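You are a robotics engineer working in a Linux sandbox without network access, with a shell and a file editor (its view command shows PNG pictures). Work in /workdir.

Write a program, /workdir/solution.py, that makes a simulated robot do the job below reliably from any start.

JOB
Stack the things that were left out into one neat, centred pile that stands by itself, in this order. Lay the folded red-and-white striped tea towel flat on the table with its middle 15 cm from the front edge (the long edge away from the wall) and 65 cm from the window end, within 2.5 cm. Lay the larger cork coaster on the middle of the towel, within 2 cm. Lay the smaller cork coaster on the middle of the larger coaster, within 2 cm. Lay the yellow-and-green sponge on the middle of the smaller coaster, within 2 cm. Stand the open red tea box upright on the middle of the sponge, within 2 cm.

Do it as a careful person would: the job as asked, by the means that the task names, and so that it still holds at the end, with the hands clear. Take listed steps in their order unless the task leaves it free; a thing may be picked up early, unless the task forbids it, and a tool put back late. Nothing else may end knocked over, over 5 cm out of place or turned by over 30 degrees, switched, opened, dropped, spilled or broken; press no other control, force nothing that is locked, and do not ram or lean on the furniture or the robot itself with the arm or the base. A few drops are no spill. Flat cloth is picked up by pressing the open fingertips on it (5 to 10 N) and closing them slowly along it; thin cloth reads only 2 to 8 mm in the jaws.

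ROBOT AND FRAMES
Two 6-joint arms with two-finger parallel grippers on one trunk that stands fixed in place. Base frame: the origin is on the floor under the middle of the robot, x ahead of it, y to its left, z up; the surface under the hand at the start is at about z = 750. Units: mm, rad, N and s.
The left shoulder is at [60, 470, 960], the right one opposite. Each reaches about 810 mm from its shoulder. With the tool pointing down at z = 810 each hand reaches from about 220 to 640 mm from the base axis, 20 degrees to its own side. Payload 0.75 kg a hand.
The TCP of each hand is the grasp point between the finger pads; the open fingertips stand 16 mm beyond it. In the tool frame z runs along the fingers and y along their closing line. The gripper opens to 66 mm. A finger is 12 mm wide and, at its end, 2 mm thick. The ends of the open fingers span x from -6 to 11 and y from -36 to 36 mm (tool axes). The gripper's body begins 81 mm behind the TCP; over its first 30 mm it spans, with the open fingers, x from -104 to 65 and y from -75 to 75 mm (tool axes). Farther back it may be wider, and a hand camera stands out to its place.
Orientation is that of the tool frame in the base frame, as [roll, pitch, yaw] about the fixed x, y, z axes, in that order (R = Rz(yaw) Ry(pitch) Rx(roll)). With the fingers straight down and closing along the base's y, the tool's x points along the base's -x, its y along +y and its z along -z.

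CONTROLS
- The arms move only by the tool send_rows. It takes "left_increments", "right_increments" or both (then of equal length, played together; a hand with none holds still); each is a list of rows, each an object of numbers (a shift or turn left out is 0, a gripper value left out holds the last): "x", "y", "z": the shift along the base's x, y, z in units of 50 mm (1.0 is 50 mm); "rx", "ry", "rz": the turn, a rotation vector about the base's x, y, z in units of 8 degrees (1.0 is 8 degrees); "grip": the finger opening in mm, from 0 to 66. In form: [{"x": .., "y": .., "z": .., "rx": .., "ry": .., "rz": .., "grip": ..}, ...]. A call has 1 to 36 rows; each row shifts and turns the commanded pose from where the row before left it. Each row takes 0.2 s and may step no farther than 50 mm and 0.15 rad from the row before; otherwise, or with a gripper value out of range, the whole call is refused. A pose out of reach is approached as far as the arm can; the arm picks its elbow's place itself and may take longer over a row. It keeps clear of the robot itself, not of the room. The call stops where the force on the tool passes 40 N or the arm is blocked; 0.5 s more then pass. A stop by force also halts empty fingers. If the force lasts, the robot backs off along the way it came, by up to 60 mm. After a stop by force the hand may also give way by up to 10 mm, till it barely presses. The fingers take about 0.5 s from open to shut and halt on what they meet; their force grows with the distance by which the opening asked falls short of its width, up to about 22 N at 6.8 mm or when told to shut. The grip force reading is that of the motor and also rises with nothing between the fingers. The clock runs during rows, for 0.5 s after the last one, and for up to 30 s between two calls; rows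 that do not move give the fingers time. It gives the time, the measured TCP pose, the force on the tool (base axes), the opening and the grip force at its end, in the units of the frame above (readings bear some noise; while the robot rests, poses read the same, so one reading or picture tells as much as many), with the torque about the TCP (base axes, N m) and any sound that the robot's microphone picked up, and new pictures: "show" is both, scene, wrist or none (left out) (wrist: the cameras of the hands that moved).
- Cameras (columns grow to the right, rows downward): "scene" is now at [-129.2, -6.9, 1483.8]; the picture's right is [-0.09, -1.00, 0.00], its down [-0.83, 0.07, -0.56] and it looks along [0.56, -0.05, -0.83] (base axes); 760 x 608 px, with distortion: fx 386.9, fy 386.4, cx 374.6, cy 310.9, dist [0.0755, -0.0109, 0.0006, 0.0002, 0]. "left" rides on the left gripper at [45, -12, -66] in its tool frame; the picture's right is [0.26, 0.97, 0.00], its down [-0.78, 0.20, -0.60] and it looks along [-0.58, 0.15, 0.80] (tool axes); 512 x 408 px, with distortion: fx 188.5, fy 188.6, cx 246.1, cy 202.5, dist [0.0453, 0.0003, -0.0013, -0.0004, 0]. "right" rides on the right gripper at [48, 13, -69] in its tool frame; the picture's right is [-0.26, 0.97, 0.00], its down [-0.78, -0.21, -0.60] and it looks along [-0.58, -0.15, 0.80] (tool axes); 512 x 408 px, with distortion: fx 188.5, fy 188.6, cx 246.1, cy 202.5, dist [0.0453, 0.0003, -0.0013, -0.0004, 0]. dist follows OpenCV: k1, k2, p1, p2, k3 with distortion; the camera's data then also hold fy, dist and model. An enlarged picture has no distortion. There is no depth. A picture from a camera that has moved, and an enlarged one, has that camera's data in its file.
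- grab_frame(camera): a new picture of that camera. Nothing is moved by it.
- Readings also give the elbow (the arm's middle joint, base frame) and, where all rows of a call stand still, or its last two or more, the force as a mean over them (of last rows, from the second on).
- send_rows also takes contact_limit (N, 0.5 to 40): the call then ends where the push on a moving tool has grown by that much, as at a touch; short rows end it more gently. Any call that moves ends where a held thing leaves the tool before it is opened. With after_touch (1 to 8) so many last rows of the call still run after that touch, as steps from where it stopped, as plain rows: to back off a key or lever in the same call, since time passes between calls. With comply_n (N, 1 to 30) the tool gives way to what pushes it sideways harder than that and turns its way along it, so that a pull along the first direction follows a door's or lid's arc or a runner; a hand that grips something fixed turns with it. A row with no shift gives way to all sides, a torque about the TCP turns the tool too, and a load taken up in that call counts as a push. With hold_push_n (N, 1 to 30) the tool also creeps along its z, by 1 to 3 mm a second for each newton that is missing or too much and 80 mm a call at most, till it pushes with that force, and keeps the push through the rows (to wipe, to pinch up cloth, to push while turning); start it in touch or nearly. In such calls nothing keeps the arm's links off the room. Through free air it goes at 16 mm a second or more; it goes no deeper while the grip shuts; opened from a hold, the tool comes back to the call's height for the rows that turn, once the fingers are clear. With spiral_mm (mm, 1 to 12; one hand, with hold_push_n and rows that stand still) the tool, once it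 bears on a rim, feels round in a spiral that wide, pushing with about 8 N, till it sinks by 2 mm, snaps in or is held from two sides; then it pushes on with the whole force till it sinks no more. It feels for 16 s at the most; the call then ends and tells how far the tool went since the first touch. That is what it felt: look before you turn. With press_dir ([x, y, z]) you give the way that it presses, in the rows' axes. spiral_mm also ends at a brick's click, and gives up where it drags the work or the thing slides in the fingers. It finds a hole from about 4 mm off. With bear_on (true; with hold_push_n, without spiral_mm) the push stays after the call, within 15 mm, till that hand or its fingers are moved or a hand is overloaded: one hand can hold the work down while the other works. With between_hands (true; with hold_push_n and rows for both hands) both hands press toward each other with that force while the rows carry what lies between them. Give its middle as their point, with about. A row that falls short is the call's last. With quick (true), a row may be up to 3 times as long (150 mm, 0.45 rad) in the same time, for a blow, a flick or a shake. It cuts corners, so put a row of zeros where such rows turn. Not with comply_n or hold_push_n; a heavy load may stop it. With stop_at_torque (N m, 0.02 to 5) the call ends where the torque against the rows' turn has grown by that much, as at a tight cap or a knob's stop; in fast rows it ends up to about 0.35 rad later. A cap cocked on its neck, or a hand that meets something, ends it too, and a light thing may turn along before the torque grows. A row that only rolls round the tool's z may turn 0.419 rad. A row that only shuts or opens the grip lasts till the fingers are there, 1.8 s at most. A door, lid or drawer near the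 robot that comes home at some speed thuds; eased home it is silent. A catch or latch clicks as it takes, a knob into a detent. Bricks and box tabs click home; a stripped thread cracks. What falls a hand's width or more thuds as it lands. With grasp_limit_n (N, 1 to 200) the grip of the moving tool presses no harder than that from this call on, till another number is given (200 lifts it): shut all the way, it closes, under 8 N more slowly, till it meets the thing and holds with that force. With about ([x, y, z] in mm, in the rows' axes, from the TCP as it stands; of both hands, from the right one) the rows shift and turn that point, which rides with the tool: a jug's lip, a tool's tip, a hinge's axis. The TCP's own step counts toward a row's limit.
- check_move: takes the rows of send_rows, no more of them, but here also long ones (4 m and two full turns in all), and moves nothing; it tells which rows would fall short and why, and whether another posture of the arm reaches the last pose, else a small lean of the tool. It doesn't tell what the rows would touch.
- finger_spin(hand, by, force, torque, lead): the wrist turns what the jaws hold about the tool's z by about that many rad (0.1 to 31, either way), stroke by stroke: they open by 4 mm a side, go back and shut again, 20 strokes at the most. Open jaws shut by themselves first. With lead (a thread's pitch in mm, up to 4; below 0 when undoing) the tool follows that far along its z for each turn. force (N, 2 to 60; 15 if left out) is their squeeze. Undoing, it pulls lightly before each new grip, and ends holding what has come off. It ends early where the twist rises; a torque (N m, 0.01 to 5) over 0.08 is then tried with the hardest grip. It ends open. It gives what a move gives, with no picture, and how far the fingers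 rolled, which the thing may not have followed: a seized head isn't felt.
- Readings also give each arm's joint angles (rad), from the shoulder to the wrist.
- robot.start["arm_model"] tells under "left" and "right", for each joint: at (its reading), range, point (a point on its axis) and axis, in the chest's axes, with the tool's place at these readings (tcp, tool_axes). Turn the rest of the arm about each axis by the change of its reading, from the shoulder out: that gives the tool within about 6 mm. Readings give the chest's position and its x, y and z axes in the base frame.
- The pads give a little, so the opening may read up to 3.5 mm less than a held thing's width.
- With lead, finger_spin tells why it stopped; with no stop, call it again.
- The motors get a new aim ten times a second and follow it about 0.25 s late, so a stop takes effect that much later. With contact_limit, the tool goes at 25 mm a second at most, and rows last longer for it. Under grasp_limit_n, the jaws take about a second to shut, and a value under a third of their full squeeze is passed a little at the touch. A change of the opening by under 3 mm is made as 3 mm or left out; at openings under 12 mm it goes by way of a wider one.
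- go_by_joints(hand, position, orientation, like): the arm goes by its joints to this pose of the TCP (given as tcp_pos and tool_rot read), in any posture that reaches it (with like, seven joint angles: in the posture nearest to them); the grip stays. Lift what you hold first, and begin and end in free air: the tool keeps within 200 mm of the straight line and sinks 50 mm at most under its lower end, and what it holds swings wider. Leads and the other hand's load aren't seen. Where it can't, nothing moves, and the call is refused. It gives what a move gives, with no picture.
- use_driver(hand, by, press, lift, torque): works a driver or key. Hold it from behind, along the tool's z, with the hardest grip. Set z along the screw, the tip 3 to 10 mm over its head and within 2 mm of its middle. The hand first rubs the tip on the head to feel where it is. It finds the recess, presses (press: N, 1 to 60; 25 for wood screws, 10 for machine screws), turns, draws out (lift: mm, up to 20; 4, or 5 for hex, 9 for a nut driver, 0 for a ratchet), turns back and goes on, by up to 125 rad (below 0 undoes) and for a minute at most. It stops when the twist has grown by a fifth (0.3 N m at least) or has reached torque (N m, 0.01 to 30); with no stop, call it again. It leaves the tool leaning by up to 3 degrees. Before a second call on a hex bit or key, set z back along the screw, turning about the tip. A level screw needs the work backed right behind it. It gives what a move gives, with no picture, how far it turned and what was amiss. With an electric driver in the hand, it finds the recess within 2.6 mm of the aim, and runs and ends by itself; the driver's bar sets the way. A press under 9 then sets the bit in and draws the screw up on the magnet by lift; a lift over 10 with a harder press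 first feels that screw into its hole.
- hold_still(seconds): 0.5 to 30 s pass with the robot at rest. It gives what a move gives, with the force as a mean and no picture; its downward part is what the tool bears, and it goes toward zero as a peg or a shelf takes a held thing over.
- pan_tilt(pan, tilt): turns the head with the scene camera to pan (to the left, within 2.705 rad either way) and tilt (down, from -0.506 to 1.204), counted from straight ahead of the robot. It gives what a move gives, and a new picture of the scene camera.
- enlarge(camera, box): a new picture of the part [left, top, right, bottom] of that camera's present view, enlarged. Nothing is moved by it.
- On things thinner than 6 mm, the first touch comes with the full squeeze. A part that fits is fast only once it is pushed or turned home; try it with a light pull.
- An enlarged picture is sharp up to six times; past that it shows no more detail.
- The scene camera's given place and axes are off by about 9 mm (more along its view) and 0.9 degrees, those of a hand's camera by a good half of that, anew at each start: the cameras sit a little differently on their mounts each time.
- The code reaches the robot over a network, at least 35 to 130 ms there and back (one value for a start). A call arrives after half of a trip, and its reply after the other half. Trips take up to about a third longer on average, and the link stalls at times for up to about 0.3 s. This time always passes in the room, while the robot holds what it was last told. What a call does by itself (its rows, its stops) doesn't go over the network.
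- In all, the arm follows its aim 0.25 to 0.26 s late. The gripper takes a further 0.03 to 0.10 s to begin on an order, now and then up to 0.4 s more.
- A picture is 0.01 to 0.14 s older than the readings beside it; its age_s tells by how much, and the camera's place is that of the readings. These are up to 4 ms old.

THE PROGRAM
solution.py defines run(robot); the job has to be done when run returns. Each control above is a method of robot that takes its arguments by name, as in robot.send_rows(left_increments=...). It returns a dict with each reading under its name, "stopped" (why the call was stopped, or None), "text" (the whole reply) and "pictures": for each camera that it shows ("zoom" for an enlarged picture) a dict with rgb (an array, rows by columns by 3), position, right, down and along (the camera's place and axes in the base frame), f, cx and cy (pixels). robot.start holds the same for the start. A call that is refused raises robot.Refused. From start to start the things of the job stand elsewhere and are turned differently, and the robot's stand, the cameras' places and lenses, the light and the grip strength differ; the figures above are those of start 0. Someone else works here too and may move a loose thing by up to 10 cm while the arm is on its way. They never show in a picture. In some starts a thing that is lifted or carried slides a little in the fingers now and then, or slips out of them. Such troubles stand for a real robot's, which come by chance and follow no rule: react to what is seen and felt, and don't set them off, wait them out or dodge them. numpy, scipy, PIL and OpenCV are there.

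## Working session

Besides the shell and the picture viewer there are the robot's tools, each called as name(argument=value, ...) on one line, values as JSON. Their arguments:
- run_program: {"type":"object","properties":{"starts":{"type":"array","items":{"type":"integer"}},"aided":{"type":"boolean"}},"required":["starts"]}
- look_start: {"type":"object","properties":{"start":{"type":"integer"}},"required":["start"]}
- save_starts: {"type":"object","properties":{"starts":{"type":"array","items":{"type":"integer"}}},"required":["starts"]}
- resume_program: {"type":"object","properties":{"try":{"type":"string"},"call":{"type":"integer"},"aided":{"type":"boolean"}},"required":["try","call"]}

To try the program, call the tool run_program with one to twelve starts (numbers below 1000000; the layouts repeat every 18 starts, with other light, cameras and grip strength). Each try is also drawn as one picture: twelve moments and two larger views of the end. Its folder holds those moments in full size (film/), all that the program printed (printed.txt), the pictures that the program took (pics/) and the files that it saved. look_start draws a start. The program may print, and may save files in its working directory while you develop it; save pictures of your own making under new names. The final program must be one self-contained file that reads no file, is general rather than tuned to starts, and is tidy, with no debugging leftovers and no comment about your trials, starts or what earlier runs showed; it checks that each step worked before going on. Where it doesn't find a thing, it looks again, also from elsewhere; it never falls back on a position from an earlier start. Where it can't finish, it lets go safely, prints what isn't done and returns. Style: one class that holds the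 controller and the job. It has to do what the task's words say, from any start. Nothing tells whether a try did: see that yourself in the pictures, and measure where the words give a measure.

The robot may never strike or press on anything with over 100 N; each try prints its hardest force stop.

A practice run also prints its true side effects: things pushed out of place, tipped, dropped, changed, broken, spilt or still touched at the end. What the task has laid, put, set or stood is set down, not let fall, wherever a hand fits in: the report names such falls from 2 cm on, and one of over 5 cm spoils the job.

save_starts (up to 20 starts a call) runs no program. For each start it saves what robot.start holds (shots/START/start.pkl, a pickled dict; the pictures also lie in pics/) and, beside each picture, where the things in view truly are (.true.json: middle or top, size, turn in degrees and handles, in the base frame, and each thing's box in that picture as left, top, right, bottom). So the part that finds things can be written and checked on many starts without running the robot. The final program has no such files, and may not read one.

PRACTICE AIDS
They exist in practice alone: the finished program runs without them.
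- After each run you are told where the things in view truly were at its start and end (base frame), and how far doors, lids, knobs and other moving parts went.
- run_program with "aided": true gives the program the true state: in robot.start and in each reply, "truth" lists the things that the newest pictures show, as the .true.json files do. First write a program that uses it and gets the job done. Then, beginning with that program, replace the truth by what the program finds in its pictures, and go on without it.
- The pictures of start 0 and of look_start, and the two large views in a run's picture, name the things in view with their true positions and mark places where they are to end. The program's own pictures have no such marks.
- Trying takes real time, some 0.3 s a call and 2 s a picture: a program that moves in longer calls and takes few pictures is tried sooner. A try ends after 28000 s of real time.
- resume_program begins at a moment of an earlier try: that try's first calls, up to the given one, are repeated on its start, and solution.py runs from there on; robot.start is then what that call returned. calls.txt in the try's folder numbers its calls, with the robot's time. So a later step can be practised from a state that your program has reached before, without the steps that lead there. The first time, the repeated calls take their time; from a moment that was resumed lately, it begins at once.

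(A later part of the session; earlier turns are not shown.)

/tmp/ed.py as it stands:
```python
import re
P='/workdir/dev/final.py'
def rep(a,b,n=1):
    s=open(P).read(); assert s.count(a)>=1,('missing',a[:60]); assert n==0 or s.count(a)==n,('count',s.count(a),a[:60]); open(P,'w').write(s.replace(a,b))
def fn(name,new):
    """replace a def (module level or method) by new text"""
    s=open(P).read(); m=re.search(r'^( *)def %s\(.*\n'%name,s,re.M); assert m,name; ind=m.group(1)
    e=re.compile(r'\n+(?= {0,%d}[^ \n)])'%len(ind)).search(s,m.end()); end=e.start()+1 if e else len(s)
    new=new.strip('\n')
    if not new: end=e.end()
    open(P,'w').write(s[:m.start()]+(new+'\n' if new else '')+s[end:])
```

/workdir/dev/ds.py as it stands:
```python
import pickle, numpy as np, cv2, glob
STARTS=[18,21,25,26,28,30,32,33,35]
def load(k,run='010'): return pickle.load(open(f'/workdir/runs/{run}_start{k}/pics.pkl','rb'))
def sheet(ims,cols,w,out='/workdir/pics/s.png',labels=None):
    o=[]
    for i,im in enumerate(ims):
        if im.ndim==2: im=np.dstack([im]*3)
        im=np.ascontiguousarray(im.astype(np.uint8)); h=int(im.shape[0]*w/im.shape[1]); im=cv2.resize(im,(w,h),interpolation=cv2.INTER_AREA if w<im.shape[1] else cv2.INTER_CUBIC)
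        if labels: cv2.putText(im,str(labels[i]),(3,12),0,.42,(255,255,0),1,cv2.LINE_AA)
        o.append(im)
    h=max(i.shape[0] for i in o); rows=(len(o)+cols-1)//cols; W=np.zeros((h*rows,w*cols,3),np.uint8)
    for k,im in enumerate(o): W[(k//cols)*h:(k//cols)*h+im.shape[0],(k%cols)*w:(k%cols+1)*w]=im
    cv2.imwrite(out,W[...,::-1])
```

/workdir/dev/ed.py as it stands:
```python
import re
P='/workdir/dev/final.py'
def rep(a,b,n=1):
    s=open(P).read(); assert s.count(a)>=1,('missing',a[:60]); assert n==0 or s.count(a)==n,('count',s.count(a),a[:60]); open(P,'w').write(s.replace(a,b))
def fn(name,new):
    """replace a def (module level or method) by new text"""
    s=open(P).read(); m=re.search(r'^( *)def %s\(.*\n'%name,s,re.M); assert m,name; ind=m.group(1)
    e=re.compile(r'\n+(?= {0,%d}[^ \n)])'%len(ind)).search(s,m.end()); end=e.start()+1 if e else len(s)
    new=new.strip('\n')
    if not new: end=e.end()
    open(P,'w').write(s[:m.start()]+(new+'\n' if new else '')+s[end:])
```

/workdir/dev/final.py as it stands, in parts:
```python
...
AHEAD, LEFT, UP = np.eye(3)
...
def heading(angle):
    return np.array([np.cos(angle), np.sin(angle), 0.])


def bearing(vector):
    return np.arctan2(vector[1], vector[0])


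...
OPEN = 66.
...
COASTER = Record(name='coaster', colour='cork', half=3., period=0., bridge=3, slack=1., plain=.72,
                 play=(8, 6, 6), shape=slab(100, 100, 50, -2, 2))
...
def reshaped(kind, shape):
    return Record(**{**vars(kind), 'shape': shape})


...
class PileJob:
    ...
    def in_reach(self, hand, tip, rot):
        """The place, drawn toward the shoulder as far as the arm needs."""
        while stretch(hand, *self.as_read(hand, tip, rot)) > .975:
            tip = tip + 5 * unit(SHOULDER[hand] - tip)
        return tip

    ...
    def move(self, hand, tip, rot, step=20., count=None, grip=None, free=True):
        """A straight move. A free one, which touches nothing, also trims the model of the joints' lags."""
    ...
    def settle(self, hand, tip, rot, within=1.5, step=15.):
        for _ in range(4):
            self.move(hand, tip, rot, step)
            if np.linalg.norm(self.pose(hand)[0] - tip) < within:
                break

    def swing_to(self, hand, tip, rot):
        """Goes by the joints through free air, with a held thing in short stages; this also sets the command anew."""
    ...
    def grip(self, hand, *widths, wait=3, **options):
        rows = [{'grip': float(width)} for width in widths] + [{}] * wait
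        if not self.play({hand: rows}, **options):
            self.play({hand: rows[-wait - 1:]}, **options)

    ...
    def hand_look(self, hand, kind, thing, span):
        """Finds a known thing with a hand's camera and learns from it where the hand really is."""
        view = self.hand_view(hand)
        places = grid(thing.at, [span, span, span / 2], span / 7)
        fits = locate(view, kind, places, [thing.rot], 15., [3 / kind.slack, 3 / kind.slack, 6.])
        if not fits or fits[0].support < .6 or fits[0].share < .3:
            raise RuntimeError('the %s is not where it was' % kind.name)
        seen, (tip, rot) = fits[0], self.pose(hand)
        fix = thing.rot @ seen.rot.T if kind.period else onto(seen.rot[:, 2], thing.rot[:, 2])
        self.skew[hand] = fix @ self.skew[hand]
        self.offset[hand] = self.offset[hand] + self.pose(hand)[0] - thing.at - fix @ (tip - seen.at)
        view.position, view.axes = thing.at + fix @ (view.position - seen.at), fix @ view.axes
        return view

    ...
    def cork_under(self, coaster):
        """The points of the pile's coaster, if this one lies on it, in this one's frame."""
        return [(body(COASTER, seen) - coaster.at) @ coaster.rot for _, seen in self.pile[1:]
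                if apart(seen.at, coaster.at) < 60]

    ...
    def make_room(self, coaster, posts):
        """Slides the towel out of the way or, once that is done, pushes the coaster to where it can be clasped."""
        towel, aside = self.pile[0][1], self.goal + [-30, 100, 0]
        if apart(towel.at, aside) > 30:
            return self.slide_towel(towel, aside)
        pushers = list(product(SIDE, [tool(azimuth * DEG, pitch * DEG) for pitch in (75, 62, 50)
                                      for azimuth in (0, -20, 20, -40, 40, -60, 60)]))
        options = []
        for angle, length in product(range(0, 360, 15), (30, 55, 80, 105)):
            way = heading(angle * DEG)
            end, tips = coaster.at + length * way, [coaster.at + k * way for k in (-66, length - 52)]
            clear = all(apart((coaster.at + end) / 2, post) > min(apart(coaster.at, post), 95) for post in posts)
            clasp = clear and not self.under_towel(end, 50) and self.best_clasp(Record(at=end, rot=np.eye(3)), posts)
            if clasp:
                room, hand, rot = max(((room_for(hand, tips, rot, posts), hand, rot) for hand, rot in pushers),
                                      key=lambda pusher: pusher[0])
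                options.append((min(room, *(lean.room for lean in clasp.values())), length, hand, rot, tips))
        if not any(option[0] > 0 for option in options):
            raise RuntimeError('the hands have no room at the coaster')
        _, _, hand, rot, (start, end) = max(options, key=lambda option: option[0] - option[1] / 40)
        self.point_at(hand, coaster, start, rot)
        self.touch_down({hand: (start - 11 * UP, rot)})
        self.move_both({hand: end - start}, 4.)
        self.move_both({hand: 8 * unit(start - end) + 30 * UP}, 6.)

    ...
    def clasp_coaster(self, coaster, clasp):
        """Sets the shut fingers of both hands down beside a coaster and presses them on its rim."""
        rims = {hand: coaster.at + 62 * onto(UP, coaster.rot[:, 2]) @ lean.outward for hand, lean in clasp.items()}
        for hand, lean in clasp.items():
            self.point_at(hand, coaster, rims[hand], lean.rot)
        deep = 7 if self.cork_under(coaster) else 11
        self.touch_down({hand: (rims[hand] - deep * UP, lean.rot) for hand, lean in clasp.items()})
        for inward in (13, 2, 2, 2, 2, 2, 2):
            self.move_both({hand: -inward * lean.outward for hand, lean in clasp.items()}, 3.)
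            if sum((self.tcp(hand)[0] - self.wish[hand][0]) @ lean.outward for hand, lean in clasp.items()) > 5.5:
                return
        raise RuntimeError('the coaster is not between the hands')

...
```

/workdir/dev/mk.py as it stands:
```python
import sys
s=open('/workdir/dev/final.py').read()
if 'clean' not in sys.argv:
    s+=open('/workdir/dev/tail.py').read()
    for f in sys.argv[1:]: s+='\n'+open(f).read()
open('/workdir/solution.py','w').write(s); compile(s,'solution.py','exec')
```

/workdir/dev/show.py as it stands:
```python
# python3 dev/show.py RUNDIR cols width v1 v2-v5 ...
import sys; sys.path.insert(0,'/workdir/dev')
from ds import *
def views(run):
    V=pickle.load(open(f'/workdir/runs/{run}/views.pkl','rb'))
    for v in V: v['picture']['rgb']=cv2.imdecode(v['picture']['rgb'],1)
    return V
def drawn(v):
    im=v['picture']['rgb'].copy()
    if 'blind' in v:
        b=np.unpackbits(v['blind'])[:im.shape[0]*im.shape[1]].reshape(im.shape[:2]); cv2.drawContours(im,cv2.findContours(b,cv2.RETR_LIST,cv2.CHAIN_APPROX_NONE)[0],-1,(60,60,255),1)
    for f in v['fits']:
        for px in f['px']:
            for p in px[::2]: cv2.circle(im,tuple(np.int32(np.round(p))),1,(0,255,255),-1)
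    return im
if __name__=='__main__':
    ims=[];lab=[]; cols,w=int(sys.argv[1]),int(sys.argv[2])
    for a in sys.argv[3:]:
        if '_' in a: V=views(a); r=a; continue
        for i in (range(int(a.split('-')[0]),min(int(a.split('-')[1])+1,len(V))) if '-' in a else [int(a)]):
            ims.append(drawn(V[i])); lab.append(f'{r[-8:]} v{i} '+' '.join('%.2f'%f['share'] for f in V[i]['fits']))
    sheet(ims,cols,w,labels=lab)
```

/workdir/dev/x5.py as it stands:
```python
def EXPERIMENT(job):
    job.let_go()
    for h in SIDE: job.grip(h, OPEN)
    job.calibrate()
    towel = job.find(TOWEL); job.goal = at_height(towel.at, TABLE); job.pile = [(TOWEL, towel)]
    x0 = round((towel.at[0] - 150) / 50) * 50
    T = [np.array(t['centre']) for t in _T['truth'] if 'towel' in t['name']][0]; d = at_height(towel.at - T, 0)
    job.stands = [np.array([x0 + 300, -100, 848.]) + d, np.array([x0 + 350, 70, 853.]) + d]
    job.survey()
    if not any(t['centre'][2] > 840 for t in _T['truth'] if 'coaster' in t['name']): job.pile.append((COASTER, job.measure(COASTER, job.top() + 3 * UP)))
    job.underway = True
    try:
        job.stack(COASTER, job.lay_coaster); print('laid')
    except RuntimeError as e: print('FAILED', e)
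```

```bash
cd /workdir; F='measure coaster exp \[[56][0-9.]* [567]\|measure_fallen <\[[56][0-9.]* [567]\|tea box'; grep -v "$F" runs/040_start54/log.txt | sed -n 6,85p | cut -c1-160; echo; grep -v "$F" runs/042_start25/log.txt | sed -n 6,34p | cut -c1-160
```

```text
 v8 measure tea towel exp [345.9 41.7 758.5] <[345.5 41. 758.3] yaw 88 tilt 0.2 sup 0.79 sh 0.79> TRUE [354.0, 48.0, 758.0] yaw 89.0 tilt 0
 v13 measure coaster exp [407.2 -2.9 775.8] <[412.4 -3.7 766. ] yaw -15 tilt 72.2 sup 0.90 sh 0.90> TRUE [420.0, 3.0, 770.0] yaw -83.0 tilt 0
 v14 measure coaster exp [407.2 -2.9 775.8] <[414.7 -3.7 767. ] yaw -178 tilt 0.3 sup 0.91 sh 0.91> TRUE [420.0, 3.0, 770.0] yaw -83.0 tilt 0
 measure_fallen <[407.2 -2.9 775.8] yaw -1 tilt 75.8 sup 1.00 sh 1.00> -> [414.7 -3.7 767. ] n [-0.4 -0.3 100. ] hover 0
== lay_coaster <[414.7 -3.7 767. ] yaw -178 tilt 0.3 sup 0.91 sh 0.91>
== lay_flat_coaster <[414.7 -3.7 767. ] yaw -178 tilt 0.3 sup 0.91 sh 0.91>
 v17 measure coaster exp [414.7 -3.7 767. ] <[415.4 -3.7 766.1] yaw -177 tilt 0.5 sup 0.91 sh 0.91> TRUE [420.0, 3.0, 770.0] yaw -83.0 tilt 0
== make_room <[415.4 -3.7 766.1] yaw -177 tilt 0.5 sup 0.91 sh 0.91>
== slide_towel <[345.5 41. 758.3] yaw 88 tilt 0.2 sup 0.79 sh 0.79> [315.5 141. 750. ]
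 #21 swing_to l [348.1 105.7 907.8] [1. -0.3 1. ] F [-9. 10. -1.] op 65.8 0.2 [48 19 92 9 61 -47]
 #22 move l [346.2 105.6 875.7] [-1. -0.4 -1.1] F [1. -1. 6.] op 65.8 0.1 [48 21 96 10 55 -48]
!! hand_look RuntimeError('the tea towel is not where it was')
== let_go
 #24 move l [347.6 115.2 921.5] [1.2 0.1 1.8] F [-0. -2. -9.] op 65.8 0.1 [47 16 93 9 62 -48]
 #25 swing_to l [320.3 429. 1054.8] [0.3 -1. -0.2] F [10. -3. 4.] op 65.8 0.0 [9 -18 107 0 91 8]
 v19 measure tea towel exp [345.5 41. 758.3] <[345.6 41. 758.1] yaw 88 tilt 0.3 sup 0.79 sh 0.79> TRUE [354.0, 48.0, 758.0] yaw 89.0 tilt 0
 v20 measure coaster exp [345.5 41. 769.8] <[412.7 -3.7 769.7] yaw 1 tilt 0.0 sup 0.89 sh 0.89> TRUE [420.0, 3.0, 770.0] yaw -83.0 tilt 0
== lay_coaster <[412.7 -3.7 769.7] yaw 1 tilt 0.0 sup 0.89 sh 0.89>
== lay_flat_coaster <[412.7 -3.7 769.7] yaw 1 tilt 0.0 sup 0.89 sh 0.89>
 v23 measure coaster exp [412.7 -3.7 769.7] <[415. -3.8 766.9] yaw -4 tilt 0.7 sup 0.91 sh 0.91> TRUE [420.0, 3.0, 770.0] yaw -83.0 tilt 0
== make_room <[415. -3.8 766.9] yaw -4 tilt 0.7 sup 0.91 sh 0.91>
== slide_towel <[345.5 41. 758.3] yaw 88 tilt 0.2 sup 0.79 sh 0.79> [315.5 141. 750. ]
 #31 swing_to l [347.9 105.6 907.1] [0.7 -0.4 0.3] F [-9. 10. -0.] op 65.8 0.2 [48 19 92 9 60 -47]
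 #32 move l [347.3 106.1 876.3] [0.1 0.2 -0.5] F [2. 0. 7.] op 65.8 0.1 [48 21 95 10 56 -48]
 v24 look tea towel off [-3.3 -3.3 7.5] skew [-1.4 1.4 0.6] sup 0.60 sh 0.54 mount 0.59 [3.9 -2.7 0.5]
 #34 move l [347.4 106.2 826.4] [0.3 0.2 -0.4] F [2. -1. 6.] op 65.8 0.1 [50 25 98 8 49 -48]
 v25 look tea towel off [-2.4 1.3 4.7] skew [-0.6 2.2 -0.2] sup 0.71 sh 0.56 mount 0.61 [4. -2.9 0.5]
 #36 move l [348. 105.2 782.3] [0.8 -0.8 0.5] F [2. -3. 6.] op 65.8 0.0 [49 29 101 10 40 -50]
 v26 measure tea towel exp [345.5 41. 758.3] <[345.3 41.9 758.2] yaw 89 tilt 0.2 sup 0.76 sh 0.53> TRUE [354.0, 48.0, 758.0] yaw 89.0 tilt 0
 v27 measure tea towel exp [320.3 131.6 758.2] <[319. 130.4 758.1] yaw 89 tilt 0.3 sup 0.93 sh 0.68> TRUE [328.0, 136.0, 756.0] yaw 89.0 tilt 0
 v28 measure tea towel exp [316.1 141. 758.1] <[315.8 141. 758.1] yaw 89 tilt 0.4 sup 0.95 sh 0.69> TRUE [325.0, 147.0, 756.0] yaw 89.0 tilt 0
 #45 swing_to l [320.3 210.8 863.7] [2.1 -0.6 1.1] F [0. -1. -9.] op 65.8 0.1 [41 6 119 10 48 -57]
== let_go
 #46 move l [322. 219. 909.7] [0.7 -0.5 1.9] F [-0. -1. -9.] op 65.8 0.0 [40 1 116 9 56 -57]
 #47 move l [323.8 219.3 950.8] [1.8 0.3 0.8] F [2. -1. -9.] op 65.8 0.0 [39 -3 111 8 63 -55]
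 #48 swing_to l [321.1 429.6 1056.4] [1.1 -0.4 1.4] F [2. -1. -6.] op 65.8 0.1 [9 -18 106 0 91 8]
 v29 measure tea towel exp [345.5 41. 758.3] None TRUE [318.0, 157.0, 758.0] yaw 88.0 tilt 0
 v31 measure tea towel exp [310. 136. 758.5] <[309.5 150.3 758.4] yaw -2 tilt 0.3 sup 0.94 sh 0.94> TRUE [318.0, 157.0, 758.0] yaw 88.0 tilt 0
 v32 measure coaster exp [309.5 150.3 769.9] None TRUE [420.0, 3.0, 767.0] yaw -83.0 tilt 0
 v36 measure coaster exp [410.4 -3.4 768.6] <[412.2 -3.6 763.4] yaw -9 tilt 71.8 sup 0.98 sh 0.98> TRUE [420.0, 3.0, 767.0] yaw -83.0 tilt 0
 v37 measure coaster exp [410.4 -3.4 768.6] <[414.4 -3.5 764.5] yaw 176 tilt 0.9 sup 0.99 sh 0.99> TRUE [420.0, 3.0, 767.0] yaw -83.0 tilt 0
 measure_fallen <[410.4 -3.4 768.6] yaw 3 tilt 74.7 sup 1.00 sh 1.00> -> [414.4 -3.5 764.5] n [-0.6 1.4 100. ] hover 12
== lay_coaster <[414.4 -3.5 764.5] yaw 176 tilt 0.9 sup 0.99 sh 0.99>
== lay_flat_coaster <[414.4 -3.5 764.5] yaw 176 tilt 0.9 sup 0.99 sh 0.99>
 v40 measure coaster exp [414.4 -3.5 764.5] <[414.8 -3.5 764. ] yaw 175 tilt 0.8 sup 0.99 sh 0.99> TRUE [420.0, 3.0, 767.0] yaw -83.0 tilt 0
== make_room <[414.8 -3.5 764. ] yaw 175 tilt 0.8 sup 0.99 sh 0.99>
== point_at left <[414.8 -3.5 764. ] yaw 175 tilt 0.8 sup 0.99 sh 0.99> [478.6 -20.6 764. ]
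 #61 swing_to l [477.6 -21.1 933.7] [-1. -0.6 -0.3] F [-11. 17. -0.] op 65.8 0.1 [57 39 62 -30 50 50]
 #62 move l [476.9 -21.1 889.4] [-1.7 -0.6 0.4] F [1. -3. 5.] op 65.8 0.1 [57 41 66 -33 44 55]
!! hand_look RuntimeError('the coaster is not where it was')
== let_go
 #64 move l [450.5 -12.1 925.4] [0.6 -1.1 1.4] F [12. -18. -3.] op 65.8 0.0 [59 34 72 -34 46 57]
 #65 swing_to l [320.4 429.6 1054.9] [0.4 -0.4 -0.1] F [12. -3. 4.] op 65.8 0.0 [9 -18 107 0 91 8]
 v42 measure tea towel exp [309.5 150.3 758.4] <[309.7 150.2 758.3] yaw 88 tilt 0.4 sup 0.93 sh 0.93> TRUE [318.0, 157.0, 758.0] yaw 88.0 tilt 0
 v43 measure coaster exp [309.5 150.3 769.9] None TRUE [420.0, 3.0, 767.0] yaw -83.0 tilt 0
 v47 measure coaster exp [409.2 -3.3 770.4] <[412.4 -3.6 763. ] yaw -10 tilt 71.7 sup 0.98 sh 0.98> TRUE [420.0, 3.0, 767.0] yaw -83.0 tilt 0
 v48 measure coaster exp [409.2 -3.3 770.4] <[414.4 -3.5 764.6] yaw -177 tilt 0.8 sup 0.98 sh 0.98> TRUE [420.0, 3.0, 767.0] yaw -83.0 tilt 0
 measure_fallen <[409.2 -3.3 770.4] yaw 4 tilt 75.2 sup 1.00 sh 1.00> -> [414.4 -3.5 764.6] n [-0.7 1.3 100. ] hover 12
== lay_coaster <[414.4 -3.5 764.6] yaw -177 tilt 0.8 sup 0.98 sh 0.98>
== lay_flat_coaster <[414.4 -3.5 764.6] yaw -177 tilt 0.8 sup 0.98 sh 0.98>
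 v51 measure coaster exp [414.4 -3.5 764.6] <[415. -3.5 763.8] yaw -178 tilt 0.8 sup 0.99 sh 0.99> TRUE [420.0, 3.0, 767.0] yaw -83.0 tilt 0
== make_room <[415. -3.5 763.8] yaw -178 tilt 0.8 sup 0.99 sh 0.99>
== point_at left <[415. -3.5 763.8] yaw -178 tilt 0.8 sup 0.99 sh 0.99> [478.7 -20.6 763.8]
 #76 swing_to l [478.1 -20.9 933.9] [-0.7 -0.3 0.1] F [-11. 17. -1.] op 65.8 0.1 [57 39 62 -30 50 50]
 #77 move l [478.2 -20.2 888.3] [-0.6 0.3 -0.4] F [1. -3. 5.] op 65.8 0.0 [57 42 66 -34 44 56]
!! hand_look RuntimeError('the coaster is not where it was')
== let_go
 #79 move l [451.4 -10.9 925.8] [0.4 -0.5 3. ] F [13. -17. -3.] op 65.8 0.0 [59 34 72 -34 46 57]
 #80 swing_to l [320.2 429.3 1054.8] [0.2 -0.7 -0.2] F [11. -4. 4.] op 65.8 0.1 [9 -18 107 0 91 9]
 v53 measure tea towel exp [309.5 150.3 758.4] <[309.7 150.2 758.3] yaw 88 tilt 0.4 sup 0.93 sh 0.93> TRUE [318.0, 157.0, 758.0] yaw 88.0 tilt 0
 v54 measure coaster exp [309.5 150.3 769.9] None TRUE [420.0, 3.0, 767.0] yaw -83.0 tilt 0
 v58 measure coaster exp [408.7 -3.2 770.9] <[412.6 -3.6 762.8] yaw -12 tilt 71.8 sup 0.98 sh 0.98> TRUE [420.0, 3.0, 767.0] yaw -83.0 tilt 0
 v59 measure coaster exp [408.7 -3.2 770.9] <[414.6 -3.5 764.3] yaw 176 tilt 0.8 sup 0.98 sh 0.98> TRUE [420.0, 3.0, 767.0] yaw -83.0 tilt 0
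 measure_fallen <[408.7 -3.2 770.9] yaw 4 tilt 74.9 sup 1.00 sh 1.00> -> [414.6 -3.5 764.3] n [-0.8 1.2 100. ] hover 12
== lay_coaster <[414.6 -3.5 764.3] yaw 176 tilt 0.8 sup 0.98 sh 0.98>
== lay_flat_coaster <[414.6 -3.5 764.3] yaw 176 tilt 0.8 sup 0.98 sh 0.98>
 v62 measure coaster exp [414.6 -3.5 764.3] <[414.8 -3.5 764. ] yaw 175 tilt 0.8 sup 0.98 sh 0.98> TRUE [420.0, 3.0, 767.0] yaw -83.0 tilt 0
== make_room <[414.8 -3.5 764. ] yaw 175 tilt 0.8 sup 0.98 sh 0.98>
== point_at left <[414.8 -3.5 764. ] yaw 175 tilt 0.8 sup 0.98 sh 0.98> [478.5 -20.6 764. ]
 #91 swing_to l [478.2 -21.1 934.2] [-0.3 -0.5 0.2] F [-10. 17. 0.] op 65.8 0.2 [57 39 61 -30 50 50]

 v8 measure tea towel exp [384.7 50.8 758.4] <[385. 46.3 758.2] yaw 0 tilt 0.1 sup 0.66 sh 0.66> TRUE [399.0, 45.0, 758.0] yaw -90.0 tilt 0
 v10 measure coaster exp [385. 46.3 769.7] <[393.7 45.9 769.6] yaw 3 tilt 0.0 sup 0.78 sh 0.78> TRUE [408.0, 43.0, 770.0] yaw -75.0 tilt 0
 v12 measure coaster exp [835.8 -171.8 826.2] None TRUE [480.0, 30.0, 768.0] yaw -9.0 tilt 162
 v13 measure coaster exp [835.8 -171.8 826.2] None TRUE [480.0, 30.0, 768.0] yaw -9.0 tilt 162
 measure_fallen <[835.8 -171.8 826.2] yaw 1 tilt 11.3 sup 0.86 sh 0.86> -> None
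 v14 measure coaster exp [551.2 -441. 822.4] None TRUE [480.0, 30.0, 768.0] yaw -9.0 tilt 162
 v15 measure coaster exp [551.2 -441. 822.4] None TRUE [480.0, 30.0, 768.0] yaw -9.0 tilt 162
 measure_fallen <[551.2 -441. 822.4] yaw 0 tilt 13.4 sup 0.85 sh 0.85> -> None
 v16 measure coaster exp [458. 33.3 781.5] <[467.6 33.4 766.1] yaw -11 tilt 17.7 sup 0.97 sh 0.75> TRUE [480.0, 30.0, 768.0] yaw -9.0 tilt 162
 v17 measure coaster exp [458. 33.3 781.5] <[465.6 33.2 764.7] yaw 21 tilt 96.4 sup 0.98 sh 0.73> TRUE [480.0, 30.0, 768.0] yaw -9.0 tilt 162
 measure_fallen <[458. 33.3 781.5] yaw 0 tilt 20.9 sup 0.76 sh 0.76> -> [467.6 33.4 766.1] n [30.4 -0.1 95.3] hover 1
== lay_coaster <[467.6 33.4 766.1] yaw -11 tilt 17.7 sup 0.97 sh 0.75>
== lay_flat_coaster <[467.6 33.4 766.1] yaw -11 tilt 17.7 sup 0.97 sh 0.75>
 v20 measure coaster exp [467.6 33.4 766.1] <[468. 33.3 765.6] yaw -20 tilt 17.6 sup 0.99 sh 0.77> TRUE [480.0, 30.0, 768.0] yaw -9.0 tilt 162
== make_room <[468. 33.3 765.6] yaw -20 tilt 17.6 sup 0.99 sh 0.77>
== slide_towel <[385. 46.3 758.2] yaw 0 tilt 0.1 sup 0.66 sh 0.66> [355. 146.3 750. ]
 #24 swing_to l [385.6 111.7 907.2] [0.7 0.3 0.5] F [-12. 12. -1.] op 65.8 0.0 [44 22 87 10 63 -49]
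 #25 move l [384.7 111.3 874.5] [-0.2 -0. -2.2] F [3. -4. 6.] op 65.8 0.1 [44 25 89 10 58 -50]
!! hand_look RuntimeError('the tea towel is not where it was')
== let_go
 #27 move l [385.4 120.9 918.7] [0.9 0.2 0.2] F [-2. 0. -9.] op 65.8 0.0 [43 20 87 10 64 -50]
 #28 move l [385.5 122. 951.1] [0.1 1.1 1.1] F [-0. 1. -8.] op 65.8 0.1 [43 19 84 9 69 -49]
 #29 swing_to l [320.8 429.9 1055.1] [0.8 -0.1 0.1] F [12. -2. 6.] op 65.8 0.1 [9 -17 106 0 91 9]
 v22 measure tea towel exp [385. 46.3 758.2] <[385.2 46.4 758. ] yaw -0 tilt 0.2 sup 0.69 sh 0.69> TRUE [399.0, 45.0, 758.0] yaw -90.0 tilt 0
 v24 measure coaster exp [536.2 -432. 836.7] None TRUE [480.0, 30.0, 768.0] yaw -9.0 tilt 162
 v25 measure coaster exp [536.2 -432. 836.7] None TRUE [480.0, 30.0, 768.0] yaw -9.0 tilt 162
 measure_fallen <[536.2 -432. 836.7] yaw 0 tilt 15.4 sup 0.85 sh 0.85> -> None
 v26 measure coaster exp [839. -172.7 824. ] None TRUE [480.0, 30.0, 768.0] yaw -9.0 tilt 162
 v27 measure coaster exp [839. -172.7 824. ] None TRUE [480.0, 30.0, 768.0] yaw -9.0 tilt 162
```

```bash
cd /workdir; python3 dev/show.py 3 480 040_start54 14 18 24 37 41 042_start25 21
```

```text
(no output)
```

View /workdir/pics/s.png

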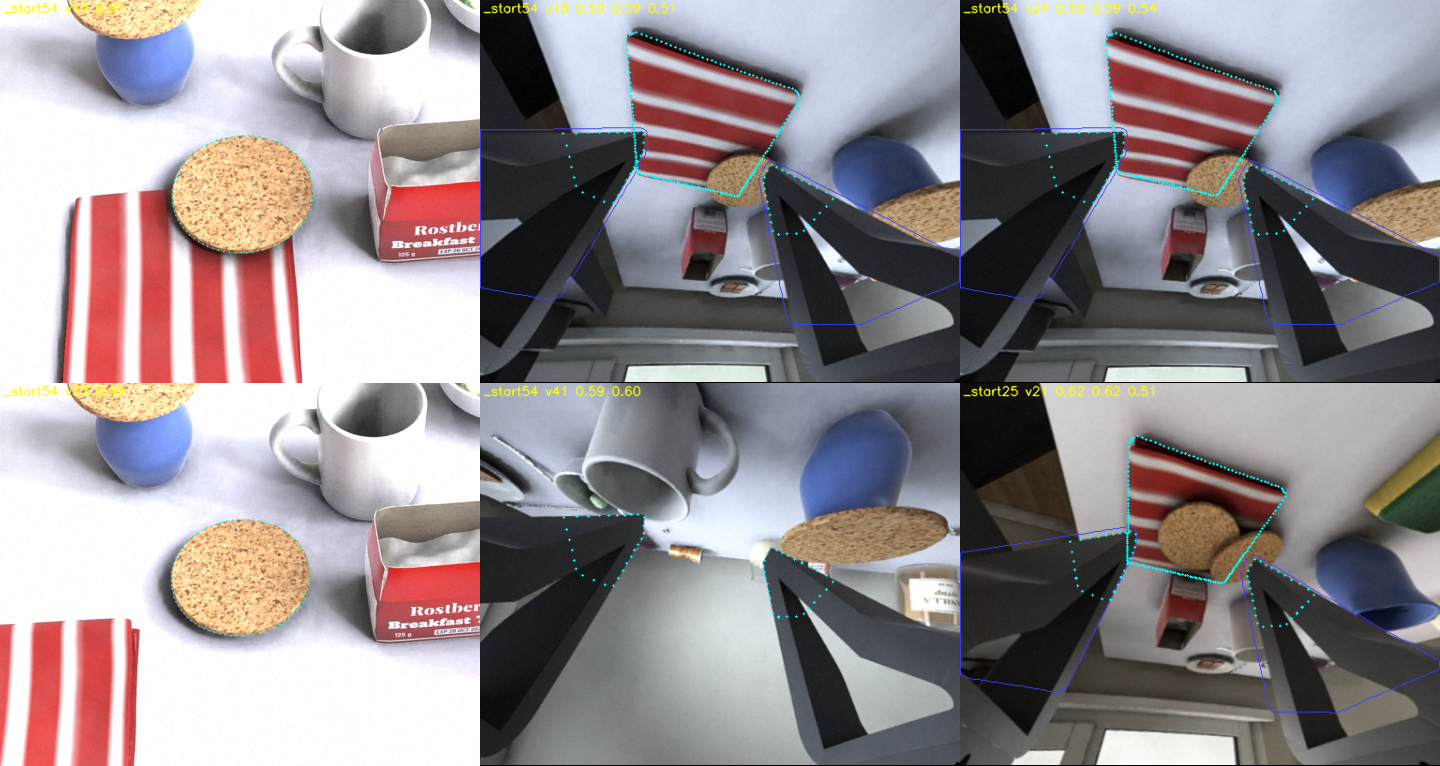

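```bash
cd /workdir/dev; cat > /tmp/e.py <<'E'
from ed import *
rep("fits[0].support < .6 or","fits[0].support < .83 * kind.plain or")
fn('point_at','''
    def point_at(self, hand, coaster, spot, rot, lookout):
        """Brings the shut fingers to just above a spot at a flat coaster, seen first from above the lookout."""
        cork = reshaped(COASTER, np.vstack([COASTER.shape] + self.cork_under(coaster)))
        self.swing_to(hand, self.in_reach(hand, lookout + 170 * UP, rot), rot)
        self.move(hand, self.in_reach(hand, lookout + 125 * UP, rot), rot, grip=OPEN)
        self.hand_look(hand, cork, coaster, 42.)
        self.grip(hand, 0, grasp_limit_n=200)
        self.settle(hand, lookout + 40 * UP, rot, 4., step=12.)
        self.hand_look(hand, cork, coaster, 14.)
        self.settle(hand, spot + 16 * UP, rot, 2.5, step=8.)
''')
rep("self.point_at(hand, coaster, start, rot)","self.point_at(hand, coaster, start, rot, coaster.at - 30 * heading(bearing(rot[:, 2])))")
rep("self.point_at(hand, coaster, rims[hand], lean.rot)","self.point_at(hand, coaster, rims[hand], lean.rot, rims[hand])")
rep("for pitch in (75, 62, 50)\n","for pitch in (75, 62)\n")
E
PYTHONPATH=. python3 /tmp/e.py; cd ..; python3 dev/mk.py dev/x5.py
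```

```text
(no output)
```

resume_program(try="runs/026_start54", call=48, aided=true)

```text
start 54: the program ran to its end; ended at 280 s after 166 calls; force stops 1, the hardest at 40 N; side effects: none; picture: runs/043_start54/film.png
truly, at the start (base frame, mm): folded tea towel middle [289.0, 324.0, 758.0], turned 66.0 degrees; table top [580.0, 150.0, 750.0], turned -90.0 degrees; coaster middle [500.0, -100.0, 848.0], turned -90.0 degrees; coaster middle [550.0, 70.0, 853.0], turned -90.0 degrees; sponge middle [575.0, 260.0, 766.0]; tea box middle [395.0, -156.0, 789.0], turned -90.0 degrees; milk jug middle [568.0, 70.0, 800.0], turned 0.0 degrees; mug middle [510.0, -82.0, 797.0], turned 90.0 degrees; mug middle [520.0, 445.0, 797.0], turned 110.0 degrees; blue ice cream ball middle [563.0, -220.0, 779.0], turned -10.0 degrees; green ice cream ball middle [581.0, -188.0, 779.0], turned -50.0 degrees; blue ice cream ball middle [580.0, -208.0, 767.0], turned 110.0 degrees; green ice cream ball middle [578.0, -233.0, 767.0], turned 150.0 degrees; green ice cream ball middle [618.0, -188.0, 779.0], turned -90.0 degrees; small bowl middle [600.0, -220.0, 773.0], turned -90.0 degrees
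truly, at the end (base frame, mm): folded tea towel middle [357.0, 43.0, 758.0], turned 87.0 degrees; table top [580.0, 150.0, 750.0], turned -90.0 degrees; coaster middle [358.0, 44.0, 770.0], turned -78.0 degrees; coaster middle [550.0, 70.0, 853.0], turned -90.0 degrees; sponge middle [575.0, 260.0, 766.0]; tea box middle [395.0, -156.0, 789.0], turned -90.0 degrees; mug middle [520.0, 445.0, 797.0], turned 110.0 degrees; tall glass middle [540.0, 550.0, 825.0], turned -90.0 degrees; paper straw middle [495.0, 680.0, 858.0], turned 145.0 degrees; paper straw middle [502.0, 686.0, 858.0], turned 134.0 degrees; paper straw middle [542.0, 682.0, 858.0], turned 48.0 degrees; pint glass middle [520.0, 661.0, 825.0], turned -90.0 degrees; cocoa biscuit middle [555.0, -459.0, 761.0], turned -90.0 degrees; cocoa biscuit middle [555.0, -511.0, 761.0], turned -86.0 degrees; side plate middle [575.0, -485.0, 760.0], turned -90.0 degrees; cocoa biscuit middle [595.0, -459.0, 761.0], turned -94.0 degrees
Looking again, as an arm was stopped (stopped in row 8 (right hand): the force on the tool passed its limit at 40 N (the readings are from after the stop); the commanded pose is now the measured one).
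laid
```

resume_program(try="runs/027_start25", call=106, aided=true)

```text
start 25: the program ran to its end; ended at 393 s after 363 calls; force stops 0; side effects: mat was dropped, not set down; coaster was let fall 10 cm into its place; picture: runs/044_start25/film.png
truly, at the start (base frame, mm): folded tea towel middle [370.0, 250.0, 758.0], turned -90.0 degrees; table top [630.0, 150.0, 750.0], turned -90.0 degrees; coaster middle [550.0, -100.0, 848.0], turned -90.0 degrees; coaster middle [600.0, 70.0, 853.0], turned -90.0 degrees; sponge middle [593.0, 177.0, 766.0]; tea box middle [421.0, -113.0, 789.0], turned -90.0 degrees; mug middle [560.0, -82.0, 797.0], turned 90.0 degrees; mug middle [570.0, 445.0, 797.0], turned 110.0 degrees; blue ice cream ball middle [613.0, -220.0, 779.0], turned -10.0 degrees; green ice cream ball middle [631.0, -188.0, 779.0], turned -50.0 degrees; milk jug middle [618.0, 70.0, 800.0], turned 0.0 degrees; blue ice cream ball middle [630.0, -208.0, 767.0], turned 110.0 degrees; small bowl middle [650.0, -220.0, 773.0], turned -90.0 degrees; green ice cream ball middle [650.0, -221.0, 767.0], turned -90.0 degrees; green ice cream ball middle [668.0, -188.0, 779.0], turned -90.0 degrees; green ice cream ball middle [649.0, -245.0, 767.0], turned -50.0 degrees
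truly, at the end (base frame, mm): folded tea towel middle [400.0, 41.0, 758.0], turned -84.0 degrees; table top [630.0, 150.0, 750.0], turned -90.0 degrees; coaster middle [408.0, 40.0, 770.0], turned -70.0 degrees; coaster middle [403.0, 41.0, 776.0], turned -78.0 degrees; sponge middle [593.0, 177.0, 766.0]; tea box middle [421.0, -113.0, 789.0], turned -90.0 degrees; mug middle [570.0, 445.0, 797.0], turned 110.0 degrees; tall glass middle [590.0, 550.0, 825.0], turned -90.0 degrees; paper straw middle [545.0, 680.0, 858.0], turned 145.0 degrees; paper straw middle [552.0, 686.0, 858.0], turned 134.0 degrees; cocoa biscuit middle [605.0, -459.0, 761.0], turned -90.0 degrees; pint glass middle [570.0, 661.0, 825.0], turned -90.0 degrees; paper straw middle [592.0, 682.0, 858.0], turned 48.0 degrees; cocoa biscuit middle [605.0, -511.0, 761.0], turned -86.0 degrees; side plate middle [625.0, -485.0, 760.0], turned -90.0 degrees
truly, parts that move: window handle turns from 0 (shut) to 90 (open) degrees: 0 at the start, 0 to 0 on the way, 0 at the end
Looking again, as the tea towel is not where it was.
Looking again, as the coaster is not to be seen.
Looking again, as the coaster is not to be seen.
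Looking again, as the coaster is not to be seen.
Looking again, as the coaster is not to be seen.
Looking again, as the coaster is not to be seen.
FAILED the coaster does not come to its place
```

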